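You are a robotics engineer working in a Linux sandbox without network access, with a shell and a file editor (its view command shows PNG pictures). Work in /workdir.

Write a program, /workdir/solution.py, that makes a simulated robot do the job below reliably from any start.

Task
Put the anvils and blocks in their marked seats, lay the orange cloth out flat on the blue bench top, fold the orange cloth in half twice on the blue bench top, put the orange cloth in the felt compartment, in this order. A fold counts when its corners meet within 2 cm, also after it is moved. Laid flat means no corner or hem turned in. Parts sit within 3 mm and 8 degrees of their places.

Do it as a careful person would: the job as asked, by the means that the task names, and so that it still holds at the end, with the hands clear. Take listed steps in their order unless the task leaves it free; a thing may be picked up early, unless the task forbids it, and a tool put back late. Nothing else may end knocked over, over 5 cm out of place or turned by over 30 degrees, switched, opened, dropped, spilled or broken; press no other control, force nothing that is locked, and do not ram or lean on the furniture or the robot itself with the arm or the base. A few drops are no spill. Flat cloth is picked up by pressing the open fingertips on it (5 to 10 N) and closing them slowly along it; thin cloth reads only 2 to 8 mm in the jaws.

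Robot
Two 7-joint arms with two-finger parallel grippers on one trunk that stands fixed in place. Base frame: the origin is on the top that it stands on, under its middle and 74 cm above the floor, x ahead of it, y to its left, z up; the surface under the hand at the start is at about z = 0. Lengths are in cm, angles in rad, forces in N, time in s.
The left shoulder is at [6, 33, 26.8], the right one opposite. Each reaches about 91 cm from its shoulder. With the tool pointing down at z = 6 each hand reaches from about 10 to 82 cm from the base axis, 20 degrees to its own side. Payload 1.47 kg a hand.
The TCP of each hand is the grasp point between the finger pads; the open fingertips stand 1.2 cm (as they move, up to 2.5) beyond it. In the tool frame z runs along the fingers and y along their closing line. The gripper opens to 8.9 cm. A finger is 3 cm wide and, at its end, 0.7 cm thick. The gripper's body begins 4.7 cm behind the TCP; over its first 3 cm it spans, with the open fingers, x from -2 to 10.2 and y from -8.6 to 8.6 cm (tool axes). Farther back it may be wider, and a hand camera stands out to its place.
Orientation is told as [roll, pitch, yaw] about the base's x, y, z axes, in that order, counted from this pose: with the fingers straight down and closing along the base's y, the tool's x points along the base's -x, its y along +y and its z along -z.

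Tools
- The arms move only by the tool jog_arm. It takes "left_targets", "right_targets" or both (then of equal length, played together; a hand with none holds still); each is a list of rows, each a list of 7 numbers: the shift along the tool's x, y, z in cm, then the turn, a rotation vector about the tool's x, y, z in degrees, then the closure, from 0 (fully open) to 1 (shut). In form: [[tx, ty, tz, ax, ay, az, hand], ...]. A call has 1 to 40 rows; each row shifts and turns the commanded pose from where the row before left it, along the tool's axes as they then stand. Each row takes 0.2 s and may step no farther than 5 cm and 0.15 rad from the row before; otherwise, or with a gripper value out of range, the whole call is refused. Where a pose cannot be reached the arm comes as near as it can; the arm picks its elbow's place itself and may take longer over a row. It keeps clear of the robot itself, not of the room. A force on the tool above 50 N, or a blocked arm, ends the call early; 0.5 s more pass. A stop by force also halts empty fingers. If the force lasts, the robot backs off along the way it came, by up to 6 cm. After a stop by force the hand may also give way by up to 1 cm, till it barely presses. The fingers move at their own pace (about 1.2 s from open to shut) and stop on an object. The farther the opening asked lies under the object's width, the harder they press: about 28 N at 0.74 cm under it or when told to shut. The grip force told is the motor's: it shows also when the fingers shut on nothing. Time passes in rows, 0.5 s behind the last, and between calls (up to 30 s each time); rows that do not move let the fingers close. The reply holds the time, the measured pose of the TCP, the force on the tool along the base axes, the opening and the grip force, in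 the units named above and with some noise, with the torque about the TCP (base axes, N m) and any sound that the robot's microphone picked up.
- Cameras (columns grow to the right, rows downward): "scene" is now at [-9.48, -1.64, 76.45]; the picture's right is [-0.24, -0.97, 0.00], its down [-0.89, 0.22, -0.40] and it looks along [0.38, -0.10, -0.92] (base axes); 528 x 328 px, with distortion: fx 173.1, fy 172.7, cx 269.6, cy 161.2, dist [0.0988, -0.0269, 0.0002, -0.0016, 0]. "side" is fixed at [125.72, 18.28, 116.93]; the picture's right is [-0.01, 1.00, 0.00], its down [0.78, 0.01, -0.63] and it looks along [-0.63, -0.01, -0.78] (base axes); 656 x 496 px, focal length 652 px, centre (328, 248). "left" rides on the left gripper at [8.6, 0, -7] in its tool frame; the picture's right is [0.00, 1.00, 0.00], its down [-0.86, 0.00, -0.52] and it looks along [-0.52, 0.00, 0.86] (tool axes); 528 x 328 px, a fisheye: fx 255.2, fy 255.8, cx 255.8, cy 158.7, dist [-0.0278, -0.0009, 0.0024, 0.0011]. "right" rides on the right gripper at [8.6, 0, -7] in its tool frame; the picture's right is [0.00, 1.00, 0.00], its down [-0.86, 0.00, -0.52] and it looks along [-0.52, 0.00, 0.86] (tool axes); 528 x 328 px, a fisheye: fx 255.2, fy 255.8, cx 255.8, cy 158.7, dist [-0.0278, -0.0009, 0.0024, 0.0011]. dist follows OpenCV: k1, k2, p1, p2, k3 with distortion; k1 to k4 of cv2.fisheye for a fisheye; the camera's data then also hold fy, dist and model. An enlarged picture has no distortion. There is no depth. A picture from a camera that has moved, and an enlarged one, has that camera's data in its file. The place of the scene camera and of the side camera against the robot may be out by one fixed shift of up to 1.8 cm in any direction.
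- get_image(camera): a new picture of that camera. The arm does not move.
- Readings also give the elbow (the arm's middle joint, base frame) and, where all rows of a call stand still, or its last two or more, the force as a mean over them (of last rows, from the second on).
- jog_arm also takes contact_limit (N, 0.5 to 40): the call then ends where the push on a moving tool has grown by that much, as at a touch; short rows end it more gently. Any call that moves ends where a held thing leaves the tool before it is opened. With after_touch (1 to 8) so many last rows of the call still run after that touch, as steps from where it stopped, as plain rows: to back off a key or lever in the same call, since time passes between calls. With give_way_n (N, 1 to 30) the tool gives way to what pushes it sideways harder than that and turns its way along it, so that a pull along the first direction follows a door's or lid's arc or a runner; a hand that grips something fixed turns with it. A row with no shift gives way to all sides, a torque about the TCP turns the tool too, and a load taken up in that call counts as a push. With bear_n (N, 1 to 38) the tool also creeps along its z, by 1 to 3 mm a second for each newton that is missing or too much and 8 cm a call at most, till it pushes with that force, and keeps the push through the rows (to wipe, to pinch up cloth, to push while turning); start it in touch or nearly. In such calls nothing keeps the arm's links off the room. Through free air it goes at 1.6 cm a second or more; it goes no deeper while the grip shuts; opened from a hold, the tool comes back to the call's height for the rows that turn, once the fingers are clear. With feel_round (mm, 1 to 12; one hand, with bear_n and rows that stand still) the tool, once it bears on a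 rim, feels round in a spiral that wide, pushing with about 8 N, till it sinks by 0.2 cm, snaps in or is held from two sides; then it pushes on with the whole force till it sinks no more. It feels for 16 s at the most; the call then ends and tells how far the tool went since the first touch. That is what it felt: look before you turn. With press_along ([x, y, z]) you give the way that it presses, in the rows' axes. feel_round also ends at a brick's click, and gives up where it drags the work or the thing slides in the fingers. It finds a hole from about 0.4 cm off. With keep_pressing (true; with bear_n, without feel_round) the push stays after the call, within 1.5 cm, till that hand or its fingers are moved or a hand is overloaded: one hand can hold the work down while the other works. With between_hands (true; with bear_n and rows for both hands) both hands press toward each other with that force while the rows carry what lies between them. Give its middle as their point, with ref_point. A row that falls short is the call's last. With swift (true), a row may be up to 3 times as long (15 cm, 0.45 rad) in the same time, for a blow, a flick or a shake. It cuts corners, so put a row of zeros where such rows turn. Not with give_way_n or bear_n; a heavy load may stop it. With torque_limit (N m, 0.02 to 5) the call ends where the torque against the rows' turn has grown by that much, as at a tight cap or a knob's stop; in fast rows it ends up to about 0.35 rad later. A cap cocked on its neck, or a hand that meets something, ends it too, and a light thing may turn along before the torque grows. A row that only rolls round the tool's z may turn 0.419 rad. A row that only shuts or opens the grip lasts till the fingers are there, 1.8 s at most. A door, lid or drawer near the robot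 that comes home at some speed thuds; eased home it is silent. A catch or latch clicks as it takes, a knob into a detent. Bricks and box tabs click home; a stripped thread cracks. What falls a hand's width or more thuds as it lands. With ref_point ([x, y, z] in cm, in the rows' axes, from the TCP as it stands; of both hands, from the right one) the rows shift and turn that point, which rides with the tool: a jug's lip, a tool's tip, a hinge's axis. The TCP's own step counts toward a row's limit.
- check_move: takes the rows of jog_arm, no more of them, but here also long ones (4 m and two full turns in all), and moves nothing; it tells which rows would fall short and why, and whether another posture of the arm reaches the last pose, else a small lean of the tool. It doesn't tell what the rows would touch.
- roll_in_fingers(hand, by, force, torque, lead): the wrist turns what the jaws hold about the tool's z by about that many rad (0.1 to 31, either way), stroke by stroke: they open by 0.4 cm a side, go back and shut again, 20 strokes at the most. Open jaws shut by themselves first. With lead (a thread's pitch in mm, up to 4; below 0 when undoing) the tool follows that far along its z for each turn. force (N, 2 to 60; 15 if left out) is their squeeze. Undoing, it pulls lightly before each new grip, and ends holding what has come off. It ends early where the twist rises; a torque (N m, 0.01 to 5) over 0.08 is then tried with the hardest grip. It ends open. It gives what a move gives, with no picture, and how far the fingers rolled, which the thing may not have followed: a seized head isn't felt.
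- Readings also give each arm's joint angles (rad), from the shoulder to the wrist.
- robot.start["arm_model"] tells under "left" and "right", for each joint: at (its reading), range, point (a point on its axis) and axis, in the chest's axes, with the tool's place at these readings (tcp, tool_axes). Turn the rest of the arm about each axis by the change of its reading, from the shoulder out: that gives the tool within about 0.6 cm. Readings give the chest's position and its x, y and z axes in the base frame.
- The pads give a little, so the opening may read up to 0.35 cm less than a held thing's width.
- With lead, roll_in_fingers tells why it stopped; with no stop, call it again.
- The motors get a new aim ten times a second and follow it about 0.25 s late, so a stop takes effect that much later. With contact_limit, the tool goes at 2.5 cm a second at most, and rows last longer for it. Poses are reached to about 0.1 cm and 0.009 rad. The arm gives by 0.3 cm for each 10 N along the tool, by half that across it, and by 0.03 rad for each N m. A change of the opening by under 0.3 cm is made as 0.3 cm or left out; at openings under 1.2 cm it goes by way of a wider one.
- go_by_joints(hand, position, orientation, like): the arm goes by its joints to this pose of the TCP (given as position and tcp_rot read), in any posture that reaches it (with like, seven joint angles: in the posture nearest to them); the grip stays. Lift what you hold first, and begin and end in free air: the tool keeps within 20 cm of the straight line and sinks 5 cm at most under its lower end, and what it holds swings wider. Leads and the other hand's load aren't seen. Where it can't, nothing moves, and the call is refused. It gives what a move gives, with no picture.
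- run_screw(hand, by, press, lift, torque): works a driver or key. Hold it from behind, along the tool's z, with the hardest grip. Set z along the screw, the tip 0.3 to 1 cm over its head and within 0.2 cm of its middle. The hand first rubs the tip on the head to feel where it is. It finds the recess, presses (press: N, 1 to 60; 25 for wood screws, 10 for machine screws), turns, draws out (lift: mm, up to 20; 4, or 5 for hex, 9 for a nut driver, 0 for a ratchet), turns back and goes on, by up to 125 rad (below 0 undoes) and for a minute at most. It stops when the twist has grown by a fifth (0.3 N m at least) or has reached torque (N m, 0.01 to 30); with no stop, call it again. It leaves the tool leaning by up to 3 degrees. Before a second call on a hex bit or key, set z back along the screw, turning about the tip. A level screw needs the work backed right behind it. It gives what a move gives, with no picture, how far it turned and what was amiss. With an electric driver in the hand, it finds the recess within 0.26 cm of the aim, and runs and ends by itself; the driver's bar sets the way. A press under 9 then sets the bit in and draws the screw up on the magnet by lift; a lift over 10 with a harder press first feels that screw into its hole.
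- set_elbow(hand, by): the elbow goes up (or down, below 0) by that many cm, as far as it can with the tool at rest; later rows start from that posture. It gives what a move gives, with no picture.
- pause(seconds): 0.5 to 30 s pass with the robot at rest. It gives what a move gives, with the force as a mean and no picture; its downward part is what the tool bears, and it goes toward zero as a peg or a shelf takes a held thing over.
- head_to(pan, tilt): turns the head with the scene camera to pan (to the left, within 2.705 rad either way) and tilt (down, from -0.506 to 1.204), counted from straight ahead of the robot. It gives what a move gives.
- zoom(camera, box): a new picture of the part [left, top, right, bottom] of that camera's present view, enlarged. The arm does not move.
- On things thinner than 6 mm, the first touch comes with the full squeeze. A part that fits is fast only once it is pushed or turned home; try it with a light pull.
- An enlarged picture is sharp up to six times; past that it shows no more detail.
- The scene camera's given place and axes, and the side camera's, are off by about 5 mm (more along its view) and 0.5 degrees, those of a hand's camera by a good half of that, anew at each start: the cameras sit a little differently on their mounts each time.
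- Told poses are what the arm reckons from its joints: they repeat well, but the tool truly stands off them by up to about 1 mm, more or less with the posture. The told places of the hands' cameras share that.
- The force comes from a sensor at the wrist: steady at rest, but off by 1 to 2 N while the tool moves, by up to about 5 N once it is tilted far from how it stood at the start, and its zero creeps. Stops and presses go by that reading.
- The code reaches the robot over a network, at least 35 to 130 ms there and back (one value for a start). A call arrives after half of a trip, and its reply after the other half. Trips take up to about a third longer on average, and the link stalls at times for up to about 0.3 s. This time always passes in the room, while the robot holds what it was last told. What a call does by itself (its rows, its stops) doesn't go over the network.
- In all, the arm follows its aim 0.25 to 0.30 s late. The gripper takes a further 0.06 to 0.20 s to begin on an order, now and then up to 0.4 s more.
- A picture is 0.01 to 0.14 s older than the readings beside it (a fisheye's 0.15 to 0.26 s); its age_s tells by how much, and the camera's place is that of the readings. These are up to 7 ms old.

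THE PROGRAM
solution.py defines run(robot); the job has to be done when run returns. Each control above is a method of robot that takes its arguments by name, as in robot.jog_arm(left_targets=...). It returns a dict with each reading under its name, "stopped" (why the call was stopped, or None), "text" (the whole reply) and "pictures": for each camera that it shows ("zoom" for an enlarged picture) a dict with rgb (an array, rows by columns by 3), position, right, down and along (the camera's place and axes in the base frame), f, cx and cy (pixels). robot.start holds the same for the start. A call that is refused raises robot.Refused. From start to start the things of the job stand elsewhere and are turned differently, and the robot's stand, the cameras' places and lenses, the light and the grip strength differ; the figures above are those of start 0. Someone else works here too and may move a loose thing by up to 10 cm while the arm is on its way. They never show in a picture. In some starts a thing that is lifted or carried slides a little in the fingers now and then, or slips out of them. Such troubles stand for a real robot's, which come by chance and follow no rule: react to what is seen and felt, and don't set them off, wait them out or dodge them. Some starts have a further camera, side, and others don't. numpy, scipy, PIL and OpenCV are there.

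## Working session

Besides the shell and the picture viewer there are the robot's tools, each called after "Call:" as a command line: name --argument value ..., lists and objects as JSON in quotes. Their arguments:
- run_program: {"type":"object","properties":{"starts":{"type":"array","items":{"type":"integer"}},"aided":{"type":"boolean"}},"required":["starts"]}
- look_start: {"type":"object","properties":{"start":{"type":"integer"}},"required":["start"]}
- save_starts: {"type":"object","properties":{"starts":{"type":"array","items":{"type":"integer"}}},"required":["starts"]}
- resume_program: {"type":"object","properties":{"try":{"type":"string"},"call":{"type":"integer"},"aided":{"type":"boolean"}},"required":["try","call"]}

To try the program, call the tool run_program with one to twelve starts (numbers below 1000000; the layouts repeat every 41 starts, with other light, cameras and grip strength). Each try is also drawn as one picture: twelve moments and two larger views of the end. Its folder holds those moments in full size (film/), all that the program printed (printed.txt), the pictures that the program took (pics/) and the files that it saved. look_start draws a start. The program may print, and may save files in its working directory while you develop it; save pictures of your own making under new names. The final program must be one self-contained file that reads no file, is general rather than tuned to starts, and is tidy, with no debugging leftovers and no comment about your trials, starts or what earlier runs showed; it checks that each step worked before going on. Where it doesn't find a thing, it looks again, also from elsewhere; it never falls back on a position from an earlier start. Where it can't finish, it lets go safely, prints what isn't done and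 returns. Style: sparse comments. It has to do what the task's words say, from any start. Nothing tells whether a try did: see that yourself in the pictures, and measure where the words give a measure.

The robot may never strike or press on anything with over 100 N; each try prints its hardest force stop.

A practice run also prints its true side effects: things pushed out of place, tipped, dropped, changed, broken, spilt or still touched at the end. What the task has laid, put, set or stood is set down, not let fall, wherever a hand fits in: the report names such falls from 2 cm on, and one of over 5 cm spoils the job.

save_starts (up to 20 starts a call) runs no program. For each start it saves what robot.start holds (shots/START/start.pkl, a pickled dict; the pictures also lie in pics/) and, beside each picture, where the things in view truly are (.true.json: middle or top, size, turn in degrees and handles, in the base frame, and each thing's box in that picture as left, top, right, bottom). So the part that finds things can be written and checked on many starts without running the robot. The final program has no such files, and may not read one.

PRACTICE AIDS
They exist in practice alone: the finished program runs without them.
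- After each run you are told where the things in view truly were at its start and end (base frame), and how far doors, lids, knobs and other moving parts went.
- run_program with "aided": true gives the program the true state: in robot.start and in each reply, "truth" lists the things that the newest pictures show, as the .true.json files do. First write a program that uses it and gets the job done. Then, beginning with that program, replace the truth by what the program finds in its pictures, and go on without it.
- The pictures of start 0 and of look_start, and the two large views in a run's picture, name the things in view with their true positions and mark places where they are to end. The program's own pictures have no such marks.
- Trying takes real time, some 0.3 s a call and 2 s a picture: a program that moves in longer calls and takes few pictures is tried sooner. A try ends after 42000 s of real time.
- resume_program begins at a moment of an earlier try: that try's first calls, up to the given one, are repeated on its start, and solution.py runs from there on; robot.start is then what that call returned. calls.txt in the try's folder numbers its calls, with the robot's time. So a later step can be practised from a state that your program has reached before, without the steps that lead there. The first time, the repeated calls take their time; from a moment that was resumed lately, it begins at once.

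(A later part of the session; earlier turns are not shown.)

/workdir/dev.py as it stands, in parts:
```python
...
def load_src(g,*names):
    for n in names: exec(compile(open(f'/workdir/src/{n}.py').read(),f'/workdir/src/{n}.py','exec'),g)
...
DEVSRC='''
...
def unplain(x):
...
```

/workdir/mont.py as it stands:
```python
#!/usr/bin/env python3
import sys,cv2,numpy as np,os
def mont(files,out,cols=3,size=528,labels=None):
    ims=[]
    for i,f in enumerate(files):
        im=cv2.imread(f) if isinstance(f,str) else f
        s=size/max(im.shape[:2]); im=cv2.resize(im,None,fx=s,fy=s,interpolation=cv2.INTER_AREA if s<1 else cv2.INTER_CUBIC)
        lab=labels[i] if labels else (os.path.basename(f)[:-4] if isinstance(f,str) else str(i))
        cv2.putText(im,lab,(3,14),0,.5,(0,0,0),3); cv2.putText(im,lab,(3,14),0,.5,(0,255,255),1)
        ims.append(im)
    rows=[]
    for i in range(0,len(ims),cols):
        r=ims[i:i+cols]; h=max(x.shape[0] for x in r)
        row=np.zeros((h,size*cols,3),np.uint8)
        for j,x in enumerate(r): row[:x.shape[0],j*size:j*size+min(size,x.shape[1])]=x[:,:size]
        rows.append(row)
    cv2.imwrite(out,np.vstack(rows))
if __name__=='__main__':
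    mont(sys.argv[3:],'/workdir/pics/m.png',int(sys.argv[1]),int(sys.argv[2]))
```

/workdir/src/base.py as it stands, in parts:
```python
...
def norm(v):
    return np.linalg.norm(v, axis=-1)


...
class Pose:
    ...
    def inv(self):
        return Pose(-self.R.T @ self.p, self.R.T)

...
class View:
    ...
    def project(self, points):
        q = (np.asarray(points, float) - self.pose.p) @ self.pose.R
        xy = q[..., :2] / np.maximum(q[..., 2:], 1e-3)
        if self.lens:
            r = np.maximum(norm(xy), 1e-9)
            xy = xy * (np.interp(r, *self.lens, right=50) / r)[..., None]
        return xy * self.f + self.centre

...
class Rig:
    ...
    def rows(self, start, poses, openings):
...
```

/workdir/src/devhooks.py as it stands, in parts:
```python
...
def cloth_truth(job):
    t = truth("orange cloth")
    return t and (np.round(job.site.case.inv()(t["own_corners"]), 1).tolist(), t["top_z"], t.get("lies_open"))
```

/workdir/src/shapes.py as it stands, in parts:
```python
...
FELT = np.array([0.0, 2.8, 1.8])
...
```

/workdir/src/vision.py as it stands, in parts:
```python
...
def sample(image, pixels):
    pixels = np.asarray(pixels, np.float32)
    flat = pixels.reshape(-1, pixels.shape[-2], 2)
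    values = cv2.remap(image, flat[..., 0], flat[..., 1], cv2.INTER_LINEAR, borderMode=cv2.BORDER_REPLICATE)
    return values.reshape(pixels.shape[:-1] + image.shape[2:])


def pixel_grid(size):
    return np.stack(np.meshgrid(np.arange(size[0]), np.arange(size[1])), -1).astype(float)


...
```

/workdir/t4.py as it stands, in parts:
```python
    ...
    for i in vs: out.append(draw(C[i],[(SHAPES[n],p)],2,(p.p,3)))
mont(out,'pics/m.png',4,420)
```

Call:
run_program --starts '[0,1,2,3,4,5,6,7,8,9,10,11]' --aided true

```text
start 0: the program ran to its end; ended at 182 s after 104 calls; force stops 0; side effects: none; picture: runs/008_start0/film.png
truly, at the start (base frame, cm): flat anvil middle [53.8, -2.5, 2.0], turned 141.0 degrees; vee anvil middle [38.0, -16.8, 3.5], turned 45.0 degrees; steel hardness block middle [34.9, -23.0, 2.1], turned -33.0 degrees; brass hardness block middle [41.8, -11.5, 2.1], turned -35.0 degrees; orange cloth middle [56.6, 29.1, 2.4], its own corners [[48.1, 29.9, 1.1], [57.9, 37.5, 0.1], [52.5, 35.5, 2.9], [57.1, 18.5, 0.1]], 20% lying open; blue bench top top [31.8, 15.6, 0.0], turned 45.0 degrees; felt compartment top [25.6, 0.5, 1.8], turned 45.0 degrees; anvil case middle [27.6, -1.5, 2.7], turned 45.0 degrees; anvil case work board middle [30.1, -3.9, 1.7], turned 45.0 degrees
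truly, at the end (base frame, cm): flat anvil middle [53.8, -2.5, 2.0], turned 141.0 degrees; vee anvil middle [38.0, -16.8, 3.5], turned 45.0 degrees; steel hardness block middle [34.9, -23.0, 2.1], turned -33.0 degrees; brass hardness block middle [41.8, -11.5, 2.1], turned -35.0 degrees; orange cloth middle [56.5, 29.7, 1.2], its own corners [[50.8, 39.3, 0.1], [63.1, 36.7, 0.4], [53.5, 21.9, 0.1], [47.2, 25.0, 0.1]], 37% lying open; blue bench top top [31.8, 15.6, 0.0], turned 45.0 degrees; felt compartment top [25.6, 0.5, 1.8], turned 45.0 degrees; anvil case middle [27.6, -1.5, 2.7], turned 45.0 degrees; anvil case work board middle [30.1, -3.9, 1.7], turned 45.0 degrees
crash

start 1: the program ran to its end; ended at 159 s after 89 calls; force stops 0; side effects: none; picture: runs/008_start1/film.png
truly, at the start (base frame, cm): flat anvil middle [51.9, -5.8, 1.8], turned 123.0 degrees; vee anvil middle [38.0, -16.8, 3.5], turned 45.0 degrees; steel hardness block middle [33.4, -21.4, 2.1], turned 45.0 degrees; brass hardness block middle [42.6, -12.2, 2.1], turned 45.0 degrees; orange cloth middle [65.5, 20.8, 2.2], its own corners [[56.7, 23.3, 2.4], [66.4, 29.0, 0.1], [60.2, 26.6, 2.8], [64.7, 12.2, 0.1]], 22% lying open; blue bench top top [31.8, 15.6, 0.0], turned 45.0 degrees; felt compartment top [25.6, 0.5, 1.8], turned 45.0 degrees; anvil case middle [27.6, -1.5, 2.7], turned 45.0 degrees; anvil case work board middle [30.1, -3.9, 1.7], turned 45.0 degrees
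truly, at the end (base frame, cm): flat anvil middle [51.9, -5.8, 1.8], turned 123.0 degrees; vee anvil middle [38.0, -16.8, 3.5], turned 45.0 degrees; steel hardness block middle [33.4, -21.4, 2.1], turned 45.0 degrees; brass hardness block middle [42.6, -12.2, 2.1], turned 45.0 degrees; orange cloth middle [71.9, 20.0, 1.9], its own corners [[72.7, 8.5, 0.1], [79.2, 23.1, 0.1], [71.3, 22.5, 3.3], [67.2, 16.3, 0.7]], 22% lying open; blue bench top top [31.8, 15.6, 0.0], turned 45.0 degrees; felt compartment top [25.6, 0.5, 1.8], turned 45.0 degrees; anvil case middle [27.6, -1.5, 2.7], turned 45.0 degrees; anvil case work board middle [30.1, -3.9, 1.7], turned 45.0 degrees
crash

start 2: the program ran to its end; ended at 171 s after 95 calls; force stops 1, the hardest at 62 N; side effects: anvil cloth is still touched; picture: runs/008_start2/film.png
truly, at the start (base frame, cm): flat anvil middle [49.2, -8.4, 1.8], turned -87.0 degrees; vee anvil middle [30.9, -23.8, 3.5], turned 45.0 degrees; steel hardness block middle [28.4, -30.8, 2.1], turned -127.0 degrees; brass hardness block middle [41.1, -19.8, 1.8], turned -82.0 degrees; orange cloth middle [58.9, 12.7, 2.1], its own corners [[51.1, 11.6, 1.5], [59.9, 20.9, 0.1], [53.7, 17.1, 3.9], [57.7, 2.0, 0.1]], 23% lying open; blue bench top top [24.7, 8.5, 0.0], turned 45.0 degrees; felt compartment top [18.6, -6.5, 1.8], turned 45.0 degrees; anvil case middle [20.6, -8.6, 2.7], turned 45.0 degrees; anvil case work board middle [23.0, -11.0, 1.7], turned 45.0 degrees
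truly, at the end (base frame, cm): flat anvil middle [49.2, -8.4, 1.8], turned -87.0 degrees; vee anvil middle [30.9, -23.8, 3.5], turned 45.0 degrees; steel hardness block middle [28.4, -30.8, 2.1], turned -127.0 degrees; brass hardness block middle [41.1, -19.8, 1.8], turned -82.0 degrees; orange cloth middle [27.8, 3.7, 8.1], its own corners [[23.1, 15.8, 0.1], [22.7, 0.6, 18.5], [22.1, 0.7, 20.1], [24.2, 11.7, 1.5]], 18% lying open; blue bench top top [24.7, 8.5, 0.0], turned 45.0 degrees; felt compartment top [18.6, -6.5, 1.8], turned 45.0 degrees; anvil case middle [20.6, -8.6, 2.7], turned 45.0 degrees; anvil case work board middle [23.0, -11.0, 1.7], turned 45.0 degrees
crash

start 3: the program ran to its end; ended at 165 s after 86 calls; force stops 4, the hardest at 63 N; side effects: none; picture: runs/008_start3/film.png
truly, at the start (base frame, cm): flat anvil middle [47.2, -7.6, 3.2], turned 45.0 degrees; vee anvil middle [39.2, -14.1, 3.4], turned 114.0 degrees; steel hardness block middle [32.4, -26.0, 1.8], turned -83.0 degrees; brass hardness block middle [46.1, -15.9, 1.5], turned 129.0 degrees; orange cloth middle [57.9, 18.9, 2.3], its own corners [[50.8, 20.7, 1.8], [59.0, 27.8, 0.1], [56.1, 25.2, 0.2], [58.7, 9.3, 0.1]], 22% lying open; blue bench top top [31.8, 15.6, 0.0], turned 45.0 degrees; felt compartment top [25.6, 0.5, 1.8], turned 45.0 degrees; anvil case middle [27.6, -1.5, 2.7], turned 45.0 degrees; anvil case work board middle [30.0, -3.9, 1.7], turned 45.0 degrees
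truly, at the end (base frame, cm): flat anvil middle [47.2, -7.6, 3.2], turned 45.0 degrees; vee anvil middle [39.2, -14.1, 3.4], turned 114.0 degrees; steel hardness block middle [32.4, -26.0, 1.8], turned -83.0 degrees; brass hardness block middle [46.1, -15.9, 1.5], turned 129.0 degrees; orange cloth middle [32.9, 34.9, 2.4], its own corners [[31.2, 36.0, 0.1], [41.1, 35.3, 0.9], [27.5, 33.2, 0.1], [29.8, 34.4, 0.9]], 19% lying open; blue bench top top [31.8, 15.6, 0.0], turned 45.0 degrees; felt compartment top [25.6, 0.5, 1.8], turned 45.0 degrees; anvil case middle [27.6, -1.5, 2.7], turned 45.0 degrees; anvil case work board middle [30.0, -3.9, 1.7], turned 45.0 degrees
crash

start 4: the program ran to its end; ended at 178 s after 97 calls; force stops 0; side effects: none; picture: runs/008_start4/film.png
truly, at the start (base frame, cm): flat anvil middle [50.9, -7.6, 3.0], turned -77.0 degrees; vee anvil middle [44.5, -19.8, 1.6], turned -113.0 degrees; steel hardness block middle [33.4, -21.4, 2.1], turned 45.0 degrees; brass hardness block middle [42.6, -12.2, 2.1], turned 45.0 degrees; orange cloth middle [56.9, 26.0, 2.1], its own corners [[48.4, 23.3, 2.2], [57.3, 35.3, 0.1], [56.0, 30.0, 5.5], [56.2, 16.0, 0.1]], 27% lying open; blue bench top top [31.8, 15.6, 0.0], turned 45.0 degrees; felt compartment top [25.6, 0.5, 1.8], turned 45.0 degrees; anvil case middle [27.6, -1.5, 2.7], turned 45.0 degrees; anvil case work board middle [30.1, -3.9, 1.7], turned 45.0 degrees
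truly, at the end (base frame, cm): flat anvil middle [50.9, -7.6, 3.0], turned -77.0 degrees; vee anvil middle [44.5, -19.8, 1.6], turned -113.0 degrees; steel hardness block middle [33.4, -21.4, 2.1], turned 45.0 degrees; brass hardness block middle [42.6, -12.2, 2.1], turned 45.0 degrees; orange cloth middle [59.9, 36.2, 1.2], its own corners [[50.1, 34.0, 0.3], [61.2, 39.0, 2.4], [61.9, 26.9, 0.1], [51.8, 30.5, 0.3]], 29% lying open; blue bench top top [31.8, 15.6, 0.0], turned 45.0 degrees; felt compartment top [25.6, 0.5, 1.8], turned 45.0 degrees; anvil case middle [27.6, -1.5, 2.7], turned 45.0 degrees; anvil case work board middle [30.1, -3.9, 1.7], turned 45.0 degrees
crash

start 5: the program ran to its end; ended at 165 s after 95 calls; force stops 0; side effects: none; picture: runs/008_start5/film.png
truly, at the start (base frame, cm): flat anvil middle [47.2, -7.6, 3.2], turned 45.0 degrees; vee anvil middle [40.1, -18.7, 3.4], turned -152.0 degrees; steel hardness block middle [31.9, -23.0, 2.1], turned -180.0 degrees; brass hardness block middle [44.9, -14.2, 2.1], turned 3.0 degrees; orange cloth middle [59.3, 20.1, 2.1], its own corners [[52.5, 24.6, 1.6], [64.7, 26.7, 0.1], [60.0, 28.7, 1.7], [55.9, 11.0, 0.1]], 23% lying open; blue bench top top [31.8, 15.6, 0.0], turned 45.0 degrees; felt compartment top [25.6, 0.5, 1.8], turned 45.0 degrees; anvil case middle [27.6, -1.5, 2.7], turned 45.0 degrees; anvil case work board middle [30.1, -3.9, 1.7], turned 45.0 degrees
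truly, at the end (base frame, cm): flat anvil middle [47.2, -7.6, 3.2], turned 45.0 degrees; vee anvil middle [40.1, -18.7, 3.4], turned -152.0 degrees; steel hardness block middle [31.9, -23.0, 2.1], turned -179.0 degrees; brass hardness block middle [44.9, -14.2, 2.1], turned 3.0 degrees; orange cloth middle [46.5, 23.6, 0.5], its own corners [[54.1, 41.9, 0.9], [38.6, 17.6, 0.2], [39.7, 5.6, 0.1], [58.5, 24.1, 0.1]], 71% lying open; blue bench top top [31.8, 15.6, 0.0], turned 45.0 degrees; felt compartment top [25.6, 0.5, 1.8], turned 45.0 degrees; anvil case middle [27.6, -1.5, 2.7], turned 45.0 degrees; anvil case work board middle [30.1, -3.9, 1.7], turned 45.0 degrees
crash

start 6: the program ran to its end; ended at 179 s after 104 calls; force stops 0; side effects: none; picture: runs/008_start6/film.png
truly, at the start (base frame, cm): flat anvil middle [48.7, -9.9, 3.0], turned 65.0 degrees; vee anvil middle [38.0, -16.8, 3.5], turned 45.0 degrees; steel hardness block middle [33.4, -21.4, 2.1], turned 45.0 degrees; brass hardness block middle [42.6, -12.2, 2.1], turned 45.0 degrees; orange cloth middle [61.1, 23.1, 2.3], its own corners [[53.0, 24.2, 3.0], [61.9, 31.8, 2.1], [61.1, 28.2, 5.4], [57.2, 14.4, 0.1]], 22% lying open; blue bench top top [31.8, 15.6, 0.0], turned 45.0 degrees; felt compartment top [25.6, 0.5, 1.8], turned 45.0 degrees; anvil case middle [27.6, -1.5, 2.7], turned 45.0 degrees; anvil case work board middle [30.0, -3.9, 1.7], turned 45.0 degrees
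truly, at the end (base frame, cm): flat anvil middle [48.7, -9.9, 3.0], turned 65.0 degrees; vee anvil middle [38.0, -16.8, 3.5], turned 45.0 degrees; steel hardness block middle [33.4, -21.4, 2.1], turned 45.0 degrees; brass hardness block middle [42.6, -12.2, 2.1], turned 45.0 degrees; orange cloth middle [47.7, 22.2, 0.5], its own corners [[52.1, 8.5, 2.8], [62.7, 24.8, 0.1], [51.9, 37.0, 0.9], [40.3, 25.8, 1.0]], 59% lying open; blue bench top top [31.8, 15.6, 0.0], turned 45.0 degrees; felt compartment top [25.6, 0.5, 1.8], turned 45.0 degrees; anvil case middle [27.6, -1.5, 2.7], turned 45.0 degrees; anvil case work board middle [30.0, -3.9, 1.7], turned 45.0 degrees
crash

start 7: the program ran to its end; ended at 174 s after 91 calls; force stops 0; side effects: none; picture: runs/008_start7/film.png
truly, at the start (base frame, cm): flat anvil middle [51.6, -9.6, 1.8], turned 12.0 degrees; vee anvil middle [39.2, -20.1, 3.4], turned -50.0 degrees; steel hardness block middle [33.4, -21.4, 2.1], turned 45.0 degrees; brass hardness block middle [44.7, -12.7, 2.1], turned -130.0 degrees; orange cloth middle [65.9, 21.5, 2.2], its own corners [[58.5, 21.8, 0.7], [69.7, 29.6, 2.3], [66.0, 25.4, 5.8], [64.1, 7.4, 0.1]], 26% lying open; blue bench top top [31.8, 15.6, 0.0], turned 45.0 degrees; felt compartment top [25.6, 0.5, 1.8], turned 45.0 degrees; anvil case middle [27.6, -1.5, 2.7], turned 45.0 degrees; anvil case work board middle [30.0, -3.9, 1.7], turned 45.0 degrees
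truly, at the end (base frame, cm): flat anvil middle [51.6, -9.6, 1.8], turned 12.0 degrees; vee anvil middle [39.2, -20.1, 3.4], turned -50.0 degrees; steel hardness block middle [33.4, -21.4, 2.1], turned 45.0 degrees; brass hardness block middle [44.7, -12.7, 2.1], turned -130.0 degrees; orange cloth middle [55.5, 31.6, 1.1], its own corners [[59.6, 37.8, 0.1], [57.0, 36.9, 0.8], [40.8, 28.6, 0.1], [51.0, 22.6, 0.1]], 36% lying open; blue bench top top [31.8, 15.6, 0.0], turned 45.0 degrees; felt compartment top [25.6, 0.5, 1.8], turned 45.0 degrees; anvil case middle [27.6, -1.5, 2.7], turned 45.0 degrees; anvil case work board middle [30.0, -3.9, 1.7], turned 45.0 degrees
crash

start 8: the program ran to its end; ended at 189 s after 101 calls; force stops 0; side effects: none; picture: runs/008_start8/film.png
truly, at the start (base frame, cm): flat anvil middle [50.6, -8.1, 3.0], turned 69.0 degrees; vee anvil middle [38.0, -16.8, 3.5], turned 45.0 degrees; steel hardness block middle [30.5, -24.4, 1.7], turned -112.0 degrees; brass hardness block middle [43.6, -14.5, 2.1], turned -137.0 degrees; orange cloth middle [56.1, 30.2, 2.4], its own corners [[49.0, 32.2, 2.2], [59.1, 38.1, 0.1], [52.4, 35.8, 4.3], [55.2, 21.1, 0.1]], 23% lying open; blue bench top top [31.8, 15.6, 0.0], turned 45.0 degrees; felt compartment top [25.6, 0.5, 1.8], turned 45.0 degrees; anvil case middle [27.6, -1.5, 2.7], turned 45.0 degrees; anvil case work board middle [30.1, -3.9, 1.7], turned 45.0 degrees
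truly, at the end (base frame, cm): flat anvil middle [50.6, -8.1, 3.0], turned 69.0 degrees; vee anvil middle [38.0, -16.8, 3.5], turned 45.0 degrees; steel hardness block middle [30.5, -24.4, 1.7], turned -112.0 degrees; brass hardness block middle [43.6, -14.5, 2.1], turned -137.0 degrees; orange cloth middle [49.7, 29.1, 0.5], its own corners [[48.8, 31.5, 0.7], [36.3, 23.7, 0.7], [51.6, 10.2, 0.1], [65.8, 28.3, 0.8]], 59% lying open; blue bench top top [31.8, 15.6, 0.0], turned 45.0 degrees; felt compartment top [25.6, 0.5, 1.8], turned 45.0 degrees; anvil case middle [27.6, -1.5, 2.7], turned 45.0 degrees; anvil case work board middle [30.1, -3.9, 1.7], turned 45.0 degrees
crash

start 9: the program ran to its end; ended at 174 s after 97 calls; force stops 0; side effects: none; picture: runs/008_start9/film.png
truly, at the start (base frame, cm): flat anvil middle [47.2, -7.6, 3.2], turned 45.0 degrees; vee anvil middle [42.9, -19.4, 1.6], turned -46.0 degrees; steel hardness block middle [33.2, -25.2, 2.1], turned -26.0 degrees; brass hardness block middle [42.6, -12.2, 2.1], turned 45.0 degrees; orange cloth middle [55.4, 29.2, 2.2], its own corners [[46.9, 30.1, 2.0], [58.6, 36.9, 0.1], [52.4, 35.7, 3.9], [54.2, 19.8, 0.1]], 22% lying open; blue bench top top [31.8, 15.6, 0.0], turned 45.0 degrees; felt compartment top [25.6, 0.5, 1.8], turned 45.0 degrees; anvil case middle [27.6, -1.5, 2.7], turned 45.0 degrees; anvil case work board middle [30.1, -3.9, 1.7], turned 45.0 degrees
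truly, at the end (base frame, cm): flat anvil middle [47.2, -7.6, 3.2], turned 45.0 degrees; vee anvil middle [42.9, -19.4, 1.6], turned -46.0 degrees; steel hardness block middle [33.2, -25.2, 2.1], turned -26.0 degrees; brass hardness block middle [42.6, -12.2, 2.1], turned 45.0 degrees; orange cloth middle [66.0, 15.0, 2.1], its own corners [[63.5, 15.7, 1.2], [56.8, 14.4, 1.2], [76.0, 18.0, 0.1], [65.7, 14.6, 0.8]], 23% lying open; blue bench top top [31.8, 15.6, 0.0], turned 45.0 degrees; felt compartment top [25.6, 0.5, 1.8], turned 45.0 degrees; anvil case middle [27.6, -1.5, 2.7], turned 45.0 degrees; anvil case work board middle [30.1, -3.9, 1.7], turned 45.0 degrees
crash

start 10: the program ran to its end; ended at 115 s after 84 calls; force stops 0; side effects: none; picture: runs/008_start10/film.png
truly, at the start (base frame, cm): flat anvil middle [47.2, -7.6, 3.2], turned 45.0 degrees; vee anvil middle [40.6, -18.2, 3.4], turned 143.0 degrees; steel hardness block middle [32.0, -26.2, 1.5], turned 47.0 degrees; brass hardness block middle [45.4, -15.4, 1.8], turned 29.0 degrees; orange cloth middle [55.9, 24.8, 2.2], its own corners [[47.8, 23.5, 0.1], [57.9, 31.6, 0.1], [52.6, 31.5, 2.1], [54.5, 14.3, 0.1]], 21% lying open; blue bench top top [31.8, 15.6, 0.0], turned 45.0 degrees; felt compartment top [25.6, 0.5, 1.8], turned 45.0 degrees; anvil case middle [27.6, -1.5, 2.7], turned 45.0 degrees; anvil case work board middle [30.1, -3.9, 1.7], turned 45.0 degrees
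truly, at the end (base frame, cm): flat anvil middle [47.2, -7.6, 3.2], turned 45.0 degrees; vee anvil middle [40.6, -18.2, 3.4], turned 143.0 degrees; steel hardness block middle [32.0, -26.2, 1.5], turned 47.0 degrees; brass hardness block middle [45.4, -15.4, 1.8], turned 29.0 degrees; orange cloth middle [58.5, 29.7, 1.0], its own corners [[41.6, 19.6, 0.1], [56.5, 31.3, 0.1], [63.0, 43.6, 1.8], [62.8, 21.7, 0.1]], 33% lying open; blue bench top top [31.8, 15.6, 0.0], turned 45.0 degrees; felt compartment top [25.6, 0.5, 1.8], turned 45.0 degrees; anvil case middle [27.6, -1.5, 2.7], turned 45.0 degrees; anvil case work board middle [30.1, -3.9, 1.7], turned 45.0 degrees
crash

start 11: the program ran to its end; ended at 158 s after 87 calls; force stops 0; side effects: none; picture: runs/008_start11/film.png
truly, at the start (base frame, cm): flat anvil middle [47.2, -7.6, 3.2], turned 45.0 degrees; vee anvil middle [25.0, -19.0, 2.1], turned 46.0 degrees; steel hardness block middle [34.1, -26.8, 1.6], turned -56.0 degrees; brass hardness block middle [42.6, -12.2, 2.1], turned 45.0 degrees; orange cloth middle [55.3, 19.8, 2.1], its own corners [[47.7, 21.7, 3.1], [60.5, 26.1, 0.1], [53.1, 27.3, 4.0], [47.5, 13.1, 0.1]], 21% lying open; blue bench top top [31.8, 15.6, 0.0], turned 45.0 degrees; felt compartment top [25.6, 0.5, 1.8], turned 45.0 degrees; anvil case middle [27.6, -1.5, 2.7], turned 45.0 degrees; anvil case work board middle [30.1, -3.9, 1.7], turned 45.0 degrees
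truly, at the end (base frame, cm): flat anvil middle [47.2, -7.6, 3.2], turned 45.0 degrees; vee anvil middle [25.0, -19.0, 2.1], turned 46.0 degrees; steel hardness block middle [34.1, -26.8, 1.6], turned -56.0 degrees; brass hardness block middle [42.6, -12.2, 2.1], turned 45.0 degrees; orange cloth middle [72.8, 21.9, 1.6], its own corners [[71.9, 28.2, 0.1], [70.5, 28.5, 2.8], [72.9, 29.4, 0.1], [72.1, 16.4, 0.1]], 24% lying open; blue bench top top [31.8, 15.6, 0.0], turned 45.0 degrees; felt compartment top [25.6, 0.5, 1.8], turned 45.0 degrees; anvil case middle [27.6, -1.5, 2.7], turned 45.0 degrees; anvil case work board middle [30.1, -3.9, 1.7], turned 45.0 degrees
crash
```

```bash
cd /workdir; cat > looks.py <<'E'
"""looks.py run size start... : rectified look pictures per start with true corners"""
from dev import *
load_src(globals(),'base','shapes','vision','survey'); exec(DEVSRC)
run,size=int(sys.argv[1]),int(sys.argv[2]); rows=[]
for s in map(int,sys.argv[3:]):
    row=[]
    for f in sorted(glob.glob(f'runs/{run:03d}_start{s}/d*_look.pkl')):
        d=unplain(pickle.load(open(f,'rb'))); v=d['view']; case=d['case']
        T=[t for t in d['truth'] or [] if t['name']=='orange cloth']
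        o=d['outline']; c=case.inv()((o.max(0)+o.min(0))/2) if o is not None else FELT
        half=21 if o is not None and norm(o.max(0)-o.min(0))>33 else 14
        g=(pixel_grid([size,size])/size*2-1)*half
        P=case(np.dstack([c[0]+g[...,0],c[1]-g[...,1],0*g[...,0]+c[2]]))
        im=np.ascontiguousarray(sample(v.rgb,v.project(P))[...,::-1])
        for t in T:
            for i,q in enumerate(case.inv()(t['own_corners'])):
                x,y=int(((q[0]-c[0])/half+1)*size/2),int(((c[1]-q[1])/half+1)*size/2)
                cv2.circle(im,(x,y),2,(255,255,255),-1); cv2.putText(im,str(i),(x+3,y-3),0,.35,(255,255,255),1)
        cv2.putText(im,f'{s}#{int(f.split("/")[-1][1:4])} {c[0]:.0f},{c[1]:.0f} h{half}',(2,12),0,.4,(0,255,255),1)
        row.append(im)
    rows.append(row)
n=max(map(len,rows))
cv2.imwrite('pics/m.png',np.vstack([np.hstack(r+[np.zeros((size,size,3),np.uint8)]*(n-len(r))) for r in rows]))
E
OMP_NUM_THREADS=1 python looks.py 8 190 0 4 8 5 6 10; grep -v " jog: .*None $" runs/008_start0/log.txt | head -48 | tr -s ' ' | cut -c1-200
```

```text
[0 0] variant: 0 {'gape': 4.0, 'inset': 0.7, 'release': 'up', 'press': 7.0, 'rows': 8}
[19 122] calibrated: left [ 0. -0.15 -0.21] [ 0.02 -0.07 -0.04] [27.59 -1.41 0. ] 44.63 0.83
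[24 152] look: #1 184.97 2.59 ([[36.6, 7.9, 1.1], [48.9, 6.4, 0.1], [43.7, 8.8, 2.9], [35.0, -6.6, 0.1]], 6.4, 0.2)
[24 152] draw out: [34.12 -5.6 0. ] 77.77
[29 244] pressed: {'left': ([-0.7, -0.2, 4.2])}
[33 350] pinched: {'left': (([-1. , -2.3, 14.7]), 0.36)}
[34 386] held: #2 0.29 ([[36.4, 7.9, 0.9], [48.9, 6.4, 0.1], [43.7, 8.7, 2.9], [37.5, -5.0, 0.2]], 6.7, 0.2)
[37 471] carried: {'left': 0.29}
[42 580] carried: {'left': 0.29}
[42 584] held: #3 0.29 ([[42.0, 13.8, 0.1], [38.1, -0.8, 0.1], [35.6, -3.7, 0.1], [52.9, 0.3, 1.4]], 4.4, 0.3)
[44 662] held: #4 7.01 ([[41.9, 14.1, 0.1], [38.1, -0.8, 0.1], [35.6, -3.7, 0.1], [50.6, 0.6, 2.2]], 4.4, 0.3)
[48 698] look: #5 276.71 4.89 ([[41.9, 14.1, 0.1], [38.1, -0.8, 0.1], [35.6, -3.7, 0.1], [51.4, 0.8, 2.6]], 4.4, 0.31)
[48 698] draw out: [36.14 -3.78 0. ] 107.05
[54 757] pressed: {'left': ([-1.2, -0.5, 7.1])}
[58 872] pinched: {'left': (([ 0.6, -2.3, 17. ]), 0.24)}
[59 924] held: #6 0.24 ([[42.6, 15.4, 0.1], [38.1, 0.5, 0.1], [37.4, 0.0, 0.8], [51.0, 1.3, 2.9]], 4.1, 0.28)
[62 998] carried: {'left': 0.24}
[67 1093] carried: {'left': 0.24}
[67 1098] held: #7 0.24 ([[23.4, 5.0, 0.3], [33.6, 11.5, 0.1], [53.7, 2.7, 0.4], [37.1, -10.4, 0.6]], 4.5, 0.48)
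[70 1154] held: #8 7.03 ([[23.3, 5.1, 0.3], [33.5, 11.5, 0.1], [51.8, 2.1, 0.8], [37.2, -10.6, 0.6]], 4.4, 0.49)
[74 1179] look: #9 469.87 5.23 ([[23.3, 5.1, 0.3], [33.5, 11.5, 0.1], [51.8, 2.1, 0.8], [37.2, -10.6, 0.6]], 4.4, 0.49)
[74 1179] spread: [[ 23.5 5.03 0. ] | [ 37.53 -10.71 0. ]] 21.08
[79 1241] pressed: {'right': ([-0.2, 0.1, 3.3]), 'left': ([0. , 0. , 3.5])}
[83 1344] pinched: {'right': (([-0.5, -1.6, 10.2]), 0.24), 'left': (([-0.2, -2.1, 11.8]), 0.29)}
[84 1379] held: #10 0.24 ([[26.6, 8.3, 1.1], [33.3, 12.1, 0.1], [52.3, 1.9, 0.4], [39.7, -8.4, 0.7]], 4.9, 0.45)
[84 1383] held: #11 0.29 ([[26.6, 8.3, 1.1], [33.3, 12.1, 0.1], [52.3, 1.9, 0.4], [39.7, -8.4, 0.7]], 4.9, 0.45)
[88 1495] carried: {'left': 0.29, 'right': 0.24}
[92 1597] carried: {'left': 0.29, 'right': 0.24}
[92 1601] held: #12 0.29 ([[22.7, 11.9, 0.6], [23.5, -8.5, 0.1], [49.9, -3.7, 0.1], [43.7, 10.3, 1.4]], 4.3, 0.57)
[92 1605] held: #13 0.24 ([[22.7, 11.9, 0.6], [23.5, -8.5, 0.1], [49.9, -3.7, 0.1], [43.7, 10.3, 1.4]], 4.3, 0.57)
[96 1650] held: #14 7.01 ([[22.4, 9.3, 0.1], [23.5, -8.5, 0.1], [49.9, -3.7, 0.1], [45.3, 10.2, 2.0]], 4.3, 0.58)
[102 1684] look: #15 576.58 3.42 ([[22.4, 9.3, 0.1], [23.5, -8.5, 0.1], [49.9, -3.7, 0.1], [45.3, 10.2, 2.0]], 4.3, 0.58)
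[102 1684] spread: [[23.74 -8.31 0. ] | [52.08 -5.42 0. ]] 28.49
[108 1735] pressed: {'right': ([-0.3, 0.4, 3.5]), 'left': ([-0.5, 0.6, 4.4])}
[112 1795] pinched: {'right': (([ 1.1, -1.5, 11.5]), 0.19), 'left': (([ 1.7, -1.5, 12.4]), 0.19)}
[113 1821] held: #16 0.19 ([[21.7, 9.8, 0.1], [22.7, -4.8, 0.1], [49.3, 0.4, 0.1], [44.9, 11.2, 2.5]], 4.4, 0.51)
[113 1825] held: #17 0.19 ([[21.7, 9.8, 0.1], [22.7, -4.8, 0.1], [49.3, 0.4, 0.1], [44.8, 11.1, 2.5]], 4.4, 0.51)
[116 1871] carried: {'left': 0.19, 'right': 0.19}
[120 1939] carried: {'left': 0.19, 'right': 0.19}
[120 1942] held: #18 0.19 ([[19.6, -4.9, 0.1], [18.9, 10.6, 0.1], [48.2, 11.3, 0.1], [47.9, -7.0, 1.1]], 3.7, 0.59)
[120 1945] held: #19 0.19 ([[19.6, -4.9, 0.1], [18.9, 10.6, 0.1], [48.2, 11.3, 0.1], [47.9, -7.0, 1.1]], 3.7, 0.59)
[124 1999] held: #20 7.01 ([[19.6, -4.8, 0.1], [19.0, 10.5, 0.2], [47.6, 6.1, 0.1], [47.8, -7.3, 1.1]], 3.5, 0.59)
[129 2022] look: #21 591.24 2.32 ([[19.6, -4.8, 0.1], [19.0, 10.5, 0.2], [48.0, 6.2, 0.1], [47.8, -7.3, 1.1]], 3.5, 0.59)
[129 2022] spread: [[19.26 -8.8 0. ] | [47.69 -7.36 0. ]] 28.47
[136 2050] pressed: {'right': ([-0.6, -0.2, 5.3]), 'left': ([-0.1, 0. , 4.6])}
[139 2105] pinched: {'right': (([ 1.7, -0.3, 11.8]), 0.53), 'left': (([ 0.9, -1.8, 11.5]), 0.48)}
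[141 2133] held: #22 0.19 ([[19.5, -1.1, 0.1], [19.1, 11.1, 0.1], [48.4, 6.8, 0.1], [46.6, -4.3, 0.4]], 3.5, 0.51)
[141 2136] held: #23 0.24 ([[19.5, -1.1, 0.1], [19.1, 11.1, 0.1], [48.4, 6.8, 0.1], [46.6, -4.3, 0.4]], 3.5, 0.51)
```

View /workdir/pics/m.png

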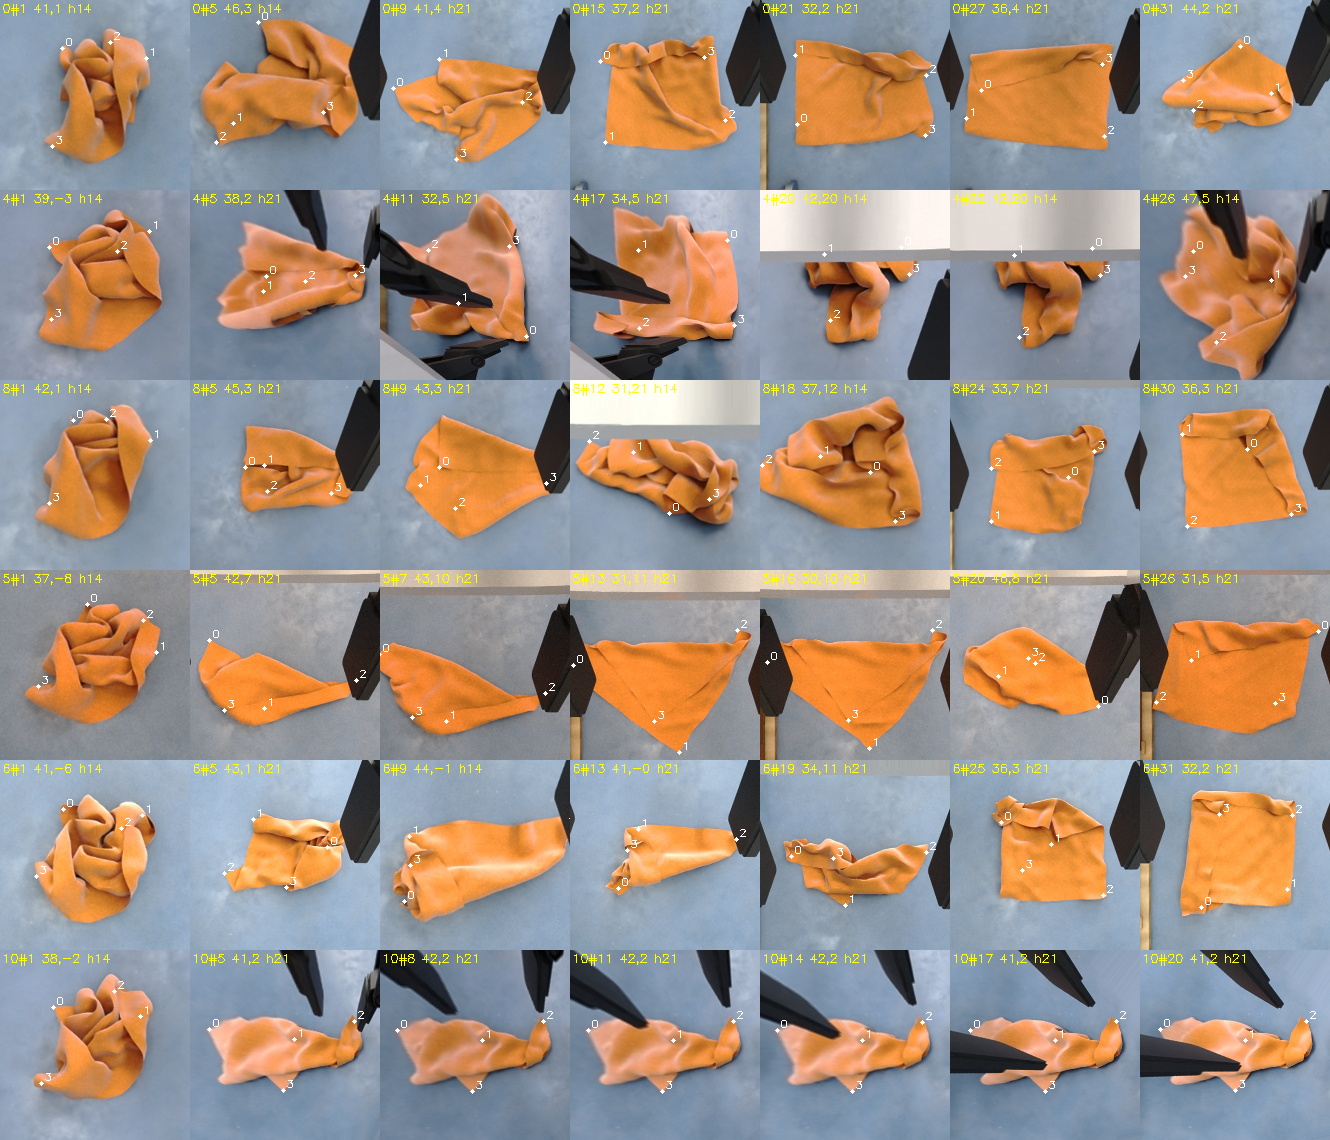

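```bash
cd /workdir; cat > helds.py <<'E'
"""helds.py run cols size s:n,n,n ..."""
from dev import *
import cv2
run,cols,size=map(int,sys.argv[1:4]); ims=[]
for a in sys.argv[4:]:
    s,ns=a.split(':')
    for n in ns.split(','):
        f=glob.glob(f'runs/{run:03d}_start{s}/d{int(n):03d}_*.pkl')
        im=cv2.resize(pickle.load(open(f[0],'rb'))['view']['rgb'][...,::-1],(size,size),interpolation=cv2.INTER_AREA) if f else np.zeros((size,size,3),np.uint8)
        cv2.putText(im,f'{s}#{n}',(2,12),0,.45,(0,255,255),1); ims.append(im)
ims+=[np.zeros_like(ims[0])]*(-len(ims)%cols)
cv2.imwrite('pics/m.png',np.vstack([np.hstack(ims[i:i+cols]) for i in range(0,len(ims),cols)]))
E
python helds.py 8 5 260 0:16,17,18,19,20 6:26,27,28,29,30 5:21,22,23,24,25; for s in 0 1 2 3 4 5 6 7 8 9 10 11; do echo -n "$s: "; grep -E "held|TROUBLE|draw out|spread|SHORT|left the tool|above 50|too high" runs/008_start$s/log.txt | awk '/draw out/{printf " |D"; k=1} /spread/{printf " |S"; k=2} /held:/{if(k>0){printf " %s",$5;k--}} /SHORT/{printf " s"} /left the tool/{printf " SLIP"} /TROUBLE/{printf " T"}'; echo; done; grep -h "stopped" runs/008_start[23]/log.txt | cut -c1-250 | head -4
```

```text
0:  |D 0.29 |D 0.24 |S 0.24 0.29 |S 0.19 0.19 |S 0.19 0.24 |D 0.19 |S
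1:  |D 0.20 s s |S 0.14 0.20 SLIP T |D 0.24 s s |D 0.27 s s |S 0.00 0.03 T |S 0.00 0.27 T |S
2:  |D 0.34 |S 0.11 0.23 |S 0.23 0.23
3:  |D 0.53 |D 0.20 |S 0.00 0.00 T |S 0.20 0.00 T |S 0.20 0.16 T |S 0.79 0.00 T |S
4:  |D 0.23 s s |S 0.15 0.23 s s |S s 0.19 0.19 s s |S s 0.00 0.19 T |D 0.11 SLIP T |D 0.27 s s |S
5:  |D 0.20 |D 0.16 SLIP T |S 0.24 0.16 |S SLIP 0.00 0.00 T |D 0.16 |S 0.20 0.20 |S
6:  |D 0.16 |D 0.21 |D 1.09 |S 0.23 0.83 |S 0.23 0.16 |S 0.36 0.23 |S
7:  |D 0.17 s s |S s 0.00 0.00 T |S SLIP 0.00 0.17 T |D 0.21 s s |D s 0.00 T |D 0.17 s s |S
8:  |D 0.20 |D 0.24 |S 0.24 0.20 T |S 0.16 0.28 |S 0.24 0.20 |S 0.20 0.28 |S
9:  |D 0.28 |S 0.24 0.20 T |D 0.24 |S 0.08 0.24 |S 0.16 0.20 |S SLIP 0.00 0.16 T |S
10:  |D 0.56 s s |S s s s s s s 0.00 0.00 s T s |S s s s s s 0.00 0.00 s T s |S s s s s s 0.00 0.00 s T s |S s s s s s 0.00 0.00 s T s |S s s s s s 0.00 0.00 s T s |S
11:  |D 0.00 T |D 0.16 |D 0.05 |D 0.00 T |D 0.16 |S 0.00 0.05 T |S
[171 2433] jog: {'left': ([25.25,  0.92, 21.4 ])} stopped in row 16 (right hand): the force on the tool passed its limit at 62 N (the readings are from after the stop) (hand on the other arm); the commanded pose is now the measured one 
[91 1242] jog: {'right': ([48.11, 17.72,  2.56]), 'left': ([47.75, 32.2 ,  3.6 ])} stopped in row 4 (left hand): the force on the tool passed its limit at 52 N (the readings are from after the stop) (hand on the other arm); the commanded pose is now 
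[114 1455] jog: {'right': ([48.05, 17.74,  2.65]), 'left': ([47.14, 32.52,  3.64])} stopped in row 3 (left hand): the force on the tool passed its limit at 53 N (the readings are from after the stop) (hand on the other arm); the commanded pose is now
[131 1669] jog: {'right': ([25.44, 27.89,  2.82]), 'left': ([38.59, 33.37,  3.57])} stopped in row 1 (left hand): the force on the tool passed its limit at 63 N (the readings are from after the stop) (hand on the other arm); the commanded pose is now
```

View /workdir/pics/m.png

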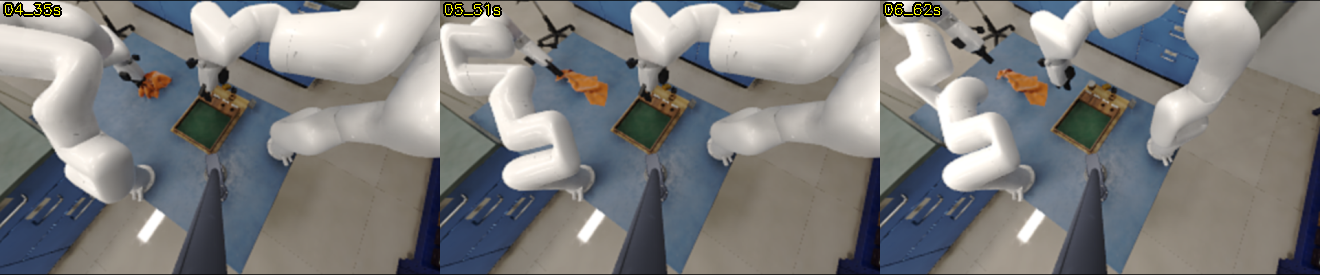

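```bash
cd /workdir
grep -E "jog|look|draw|spread" runs/008_start10/log.txt | sed -n '12,22p' | tr -s ' ' | cut -c1-150; sed -n '22,30p' runs/008_start10/calls.txt | cut -c1-250; python mont.py 3 440 $(ls runs/008_start10/film/*.png | sed -n '5p;6p;7p')
```

```text
[34 315] jog: {'left': ([57.01, 30.55, 2.67])} None 
[35 345] jog: {'left': ([56.08, 29.96, 3.41])} None 
[38 430] jog: {'left': ([38.56, 13.58, 43.47])} None 
[44 557] jog: {'left': ([66.12, 40.98, 3.49])} None 
[52 748] jog: {'left': ([67.05, 42.05, 3.92])} None SHORT
[53 769] jog: {'left': ([66.88, 41.99, 7.89]), 'right': ([29.41, -6.82, 22.51])} None SHORT
[53 772] look: #5 314.62 4.27 ([[24.7, 5.0, 0.1], [43.5, 2.8, 0.1], [56.8, 6.9, 1.8], [41.2, -8.4, 0.1]], 3.8, 0.33)
[53 772] spread: [[28.33 -6.35 0. ] | [52.51 -3.12 0. ]] 24.39
[55 783] jog: {'right': ([34.26, -1.78, 20.34]), 'left': ([66.64, 40.7 , 12. ])} None SHORT
[56 791] jog: {'right': ([34.94, -1.17, 19.59]), 'left': ([66.71, 40.57, 11.91])} None SHORT
[58 797] jog: {'right': ([35.66, -0.47, 18.94]), 'left': ([66.83, 40.54, 11.81])} None SHORT
22 43.9 s zoom
23 50.6 s jog_arm
24 50.8 s zoom
25 52.0 s jog_arm
26 53.3 s jog_arm
27 53.4 s zoom
28 55.4 s jog_arm
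29 56.5 s jog_arm
30 57.6 s jog_arm
```

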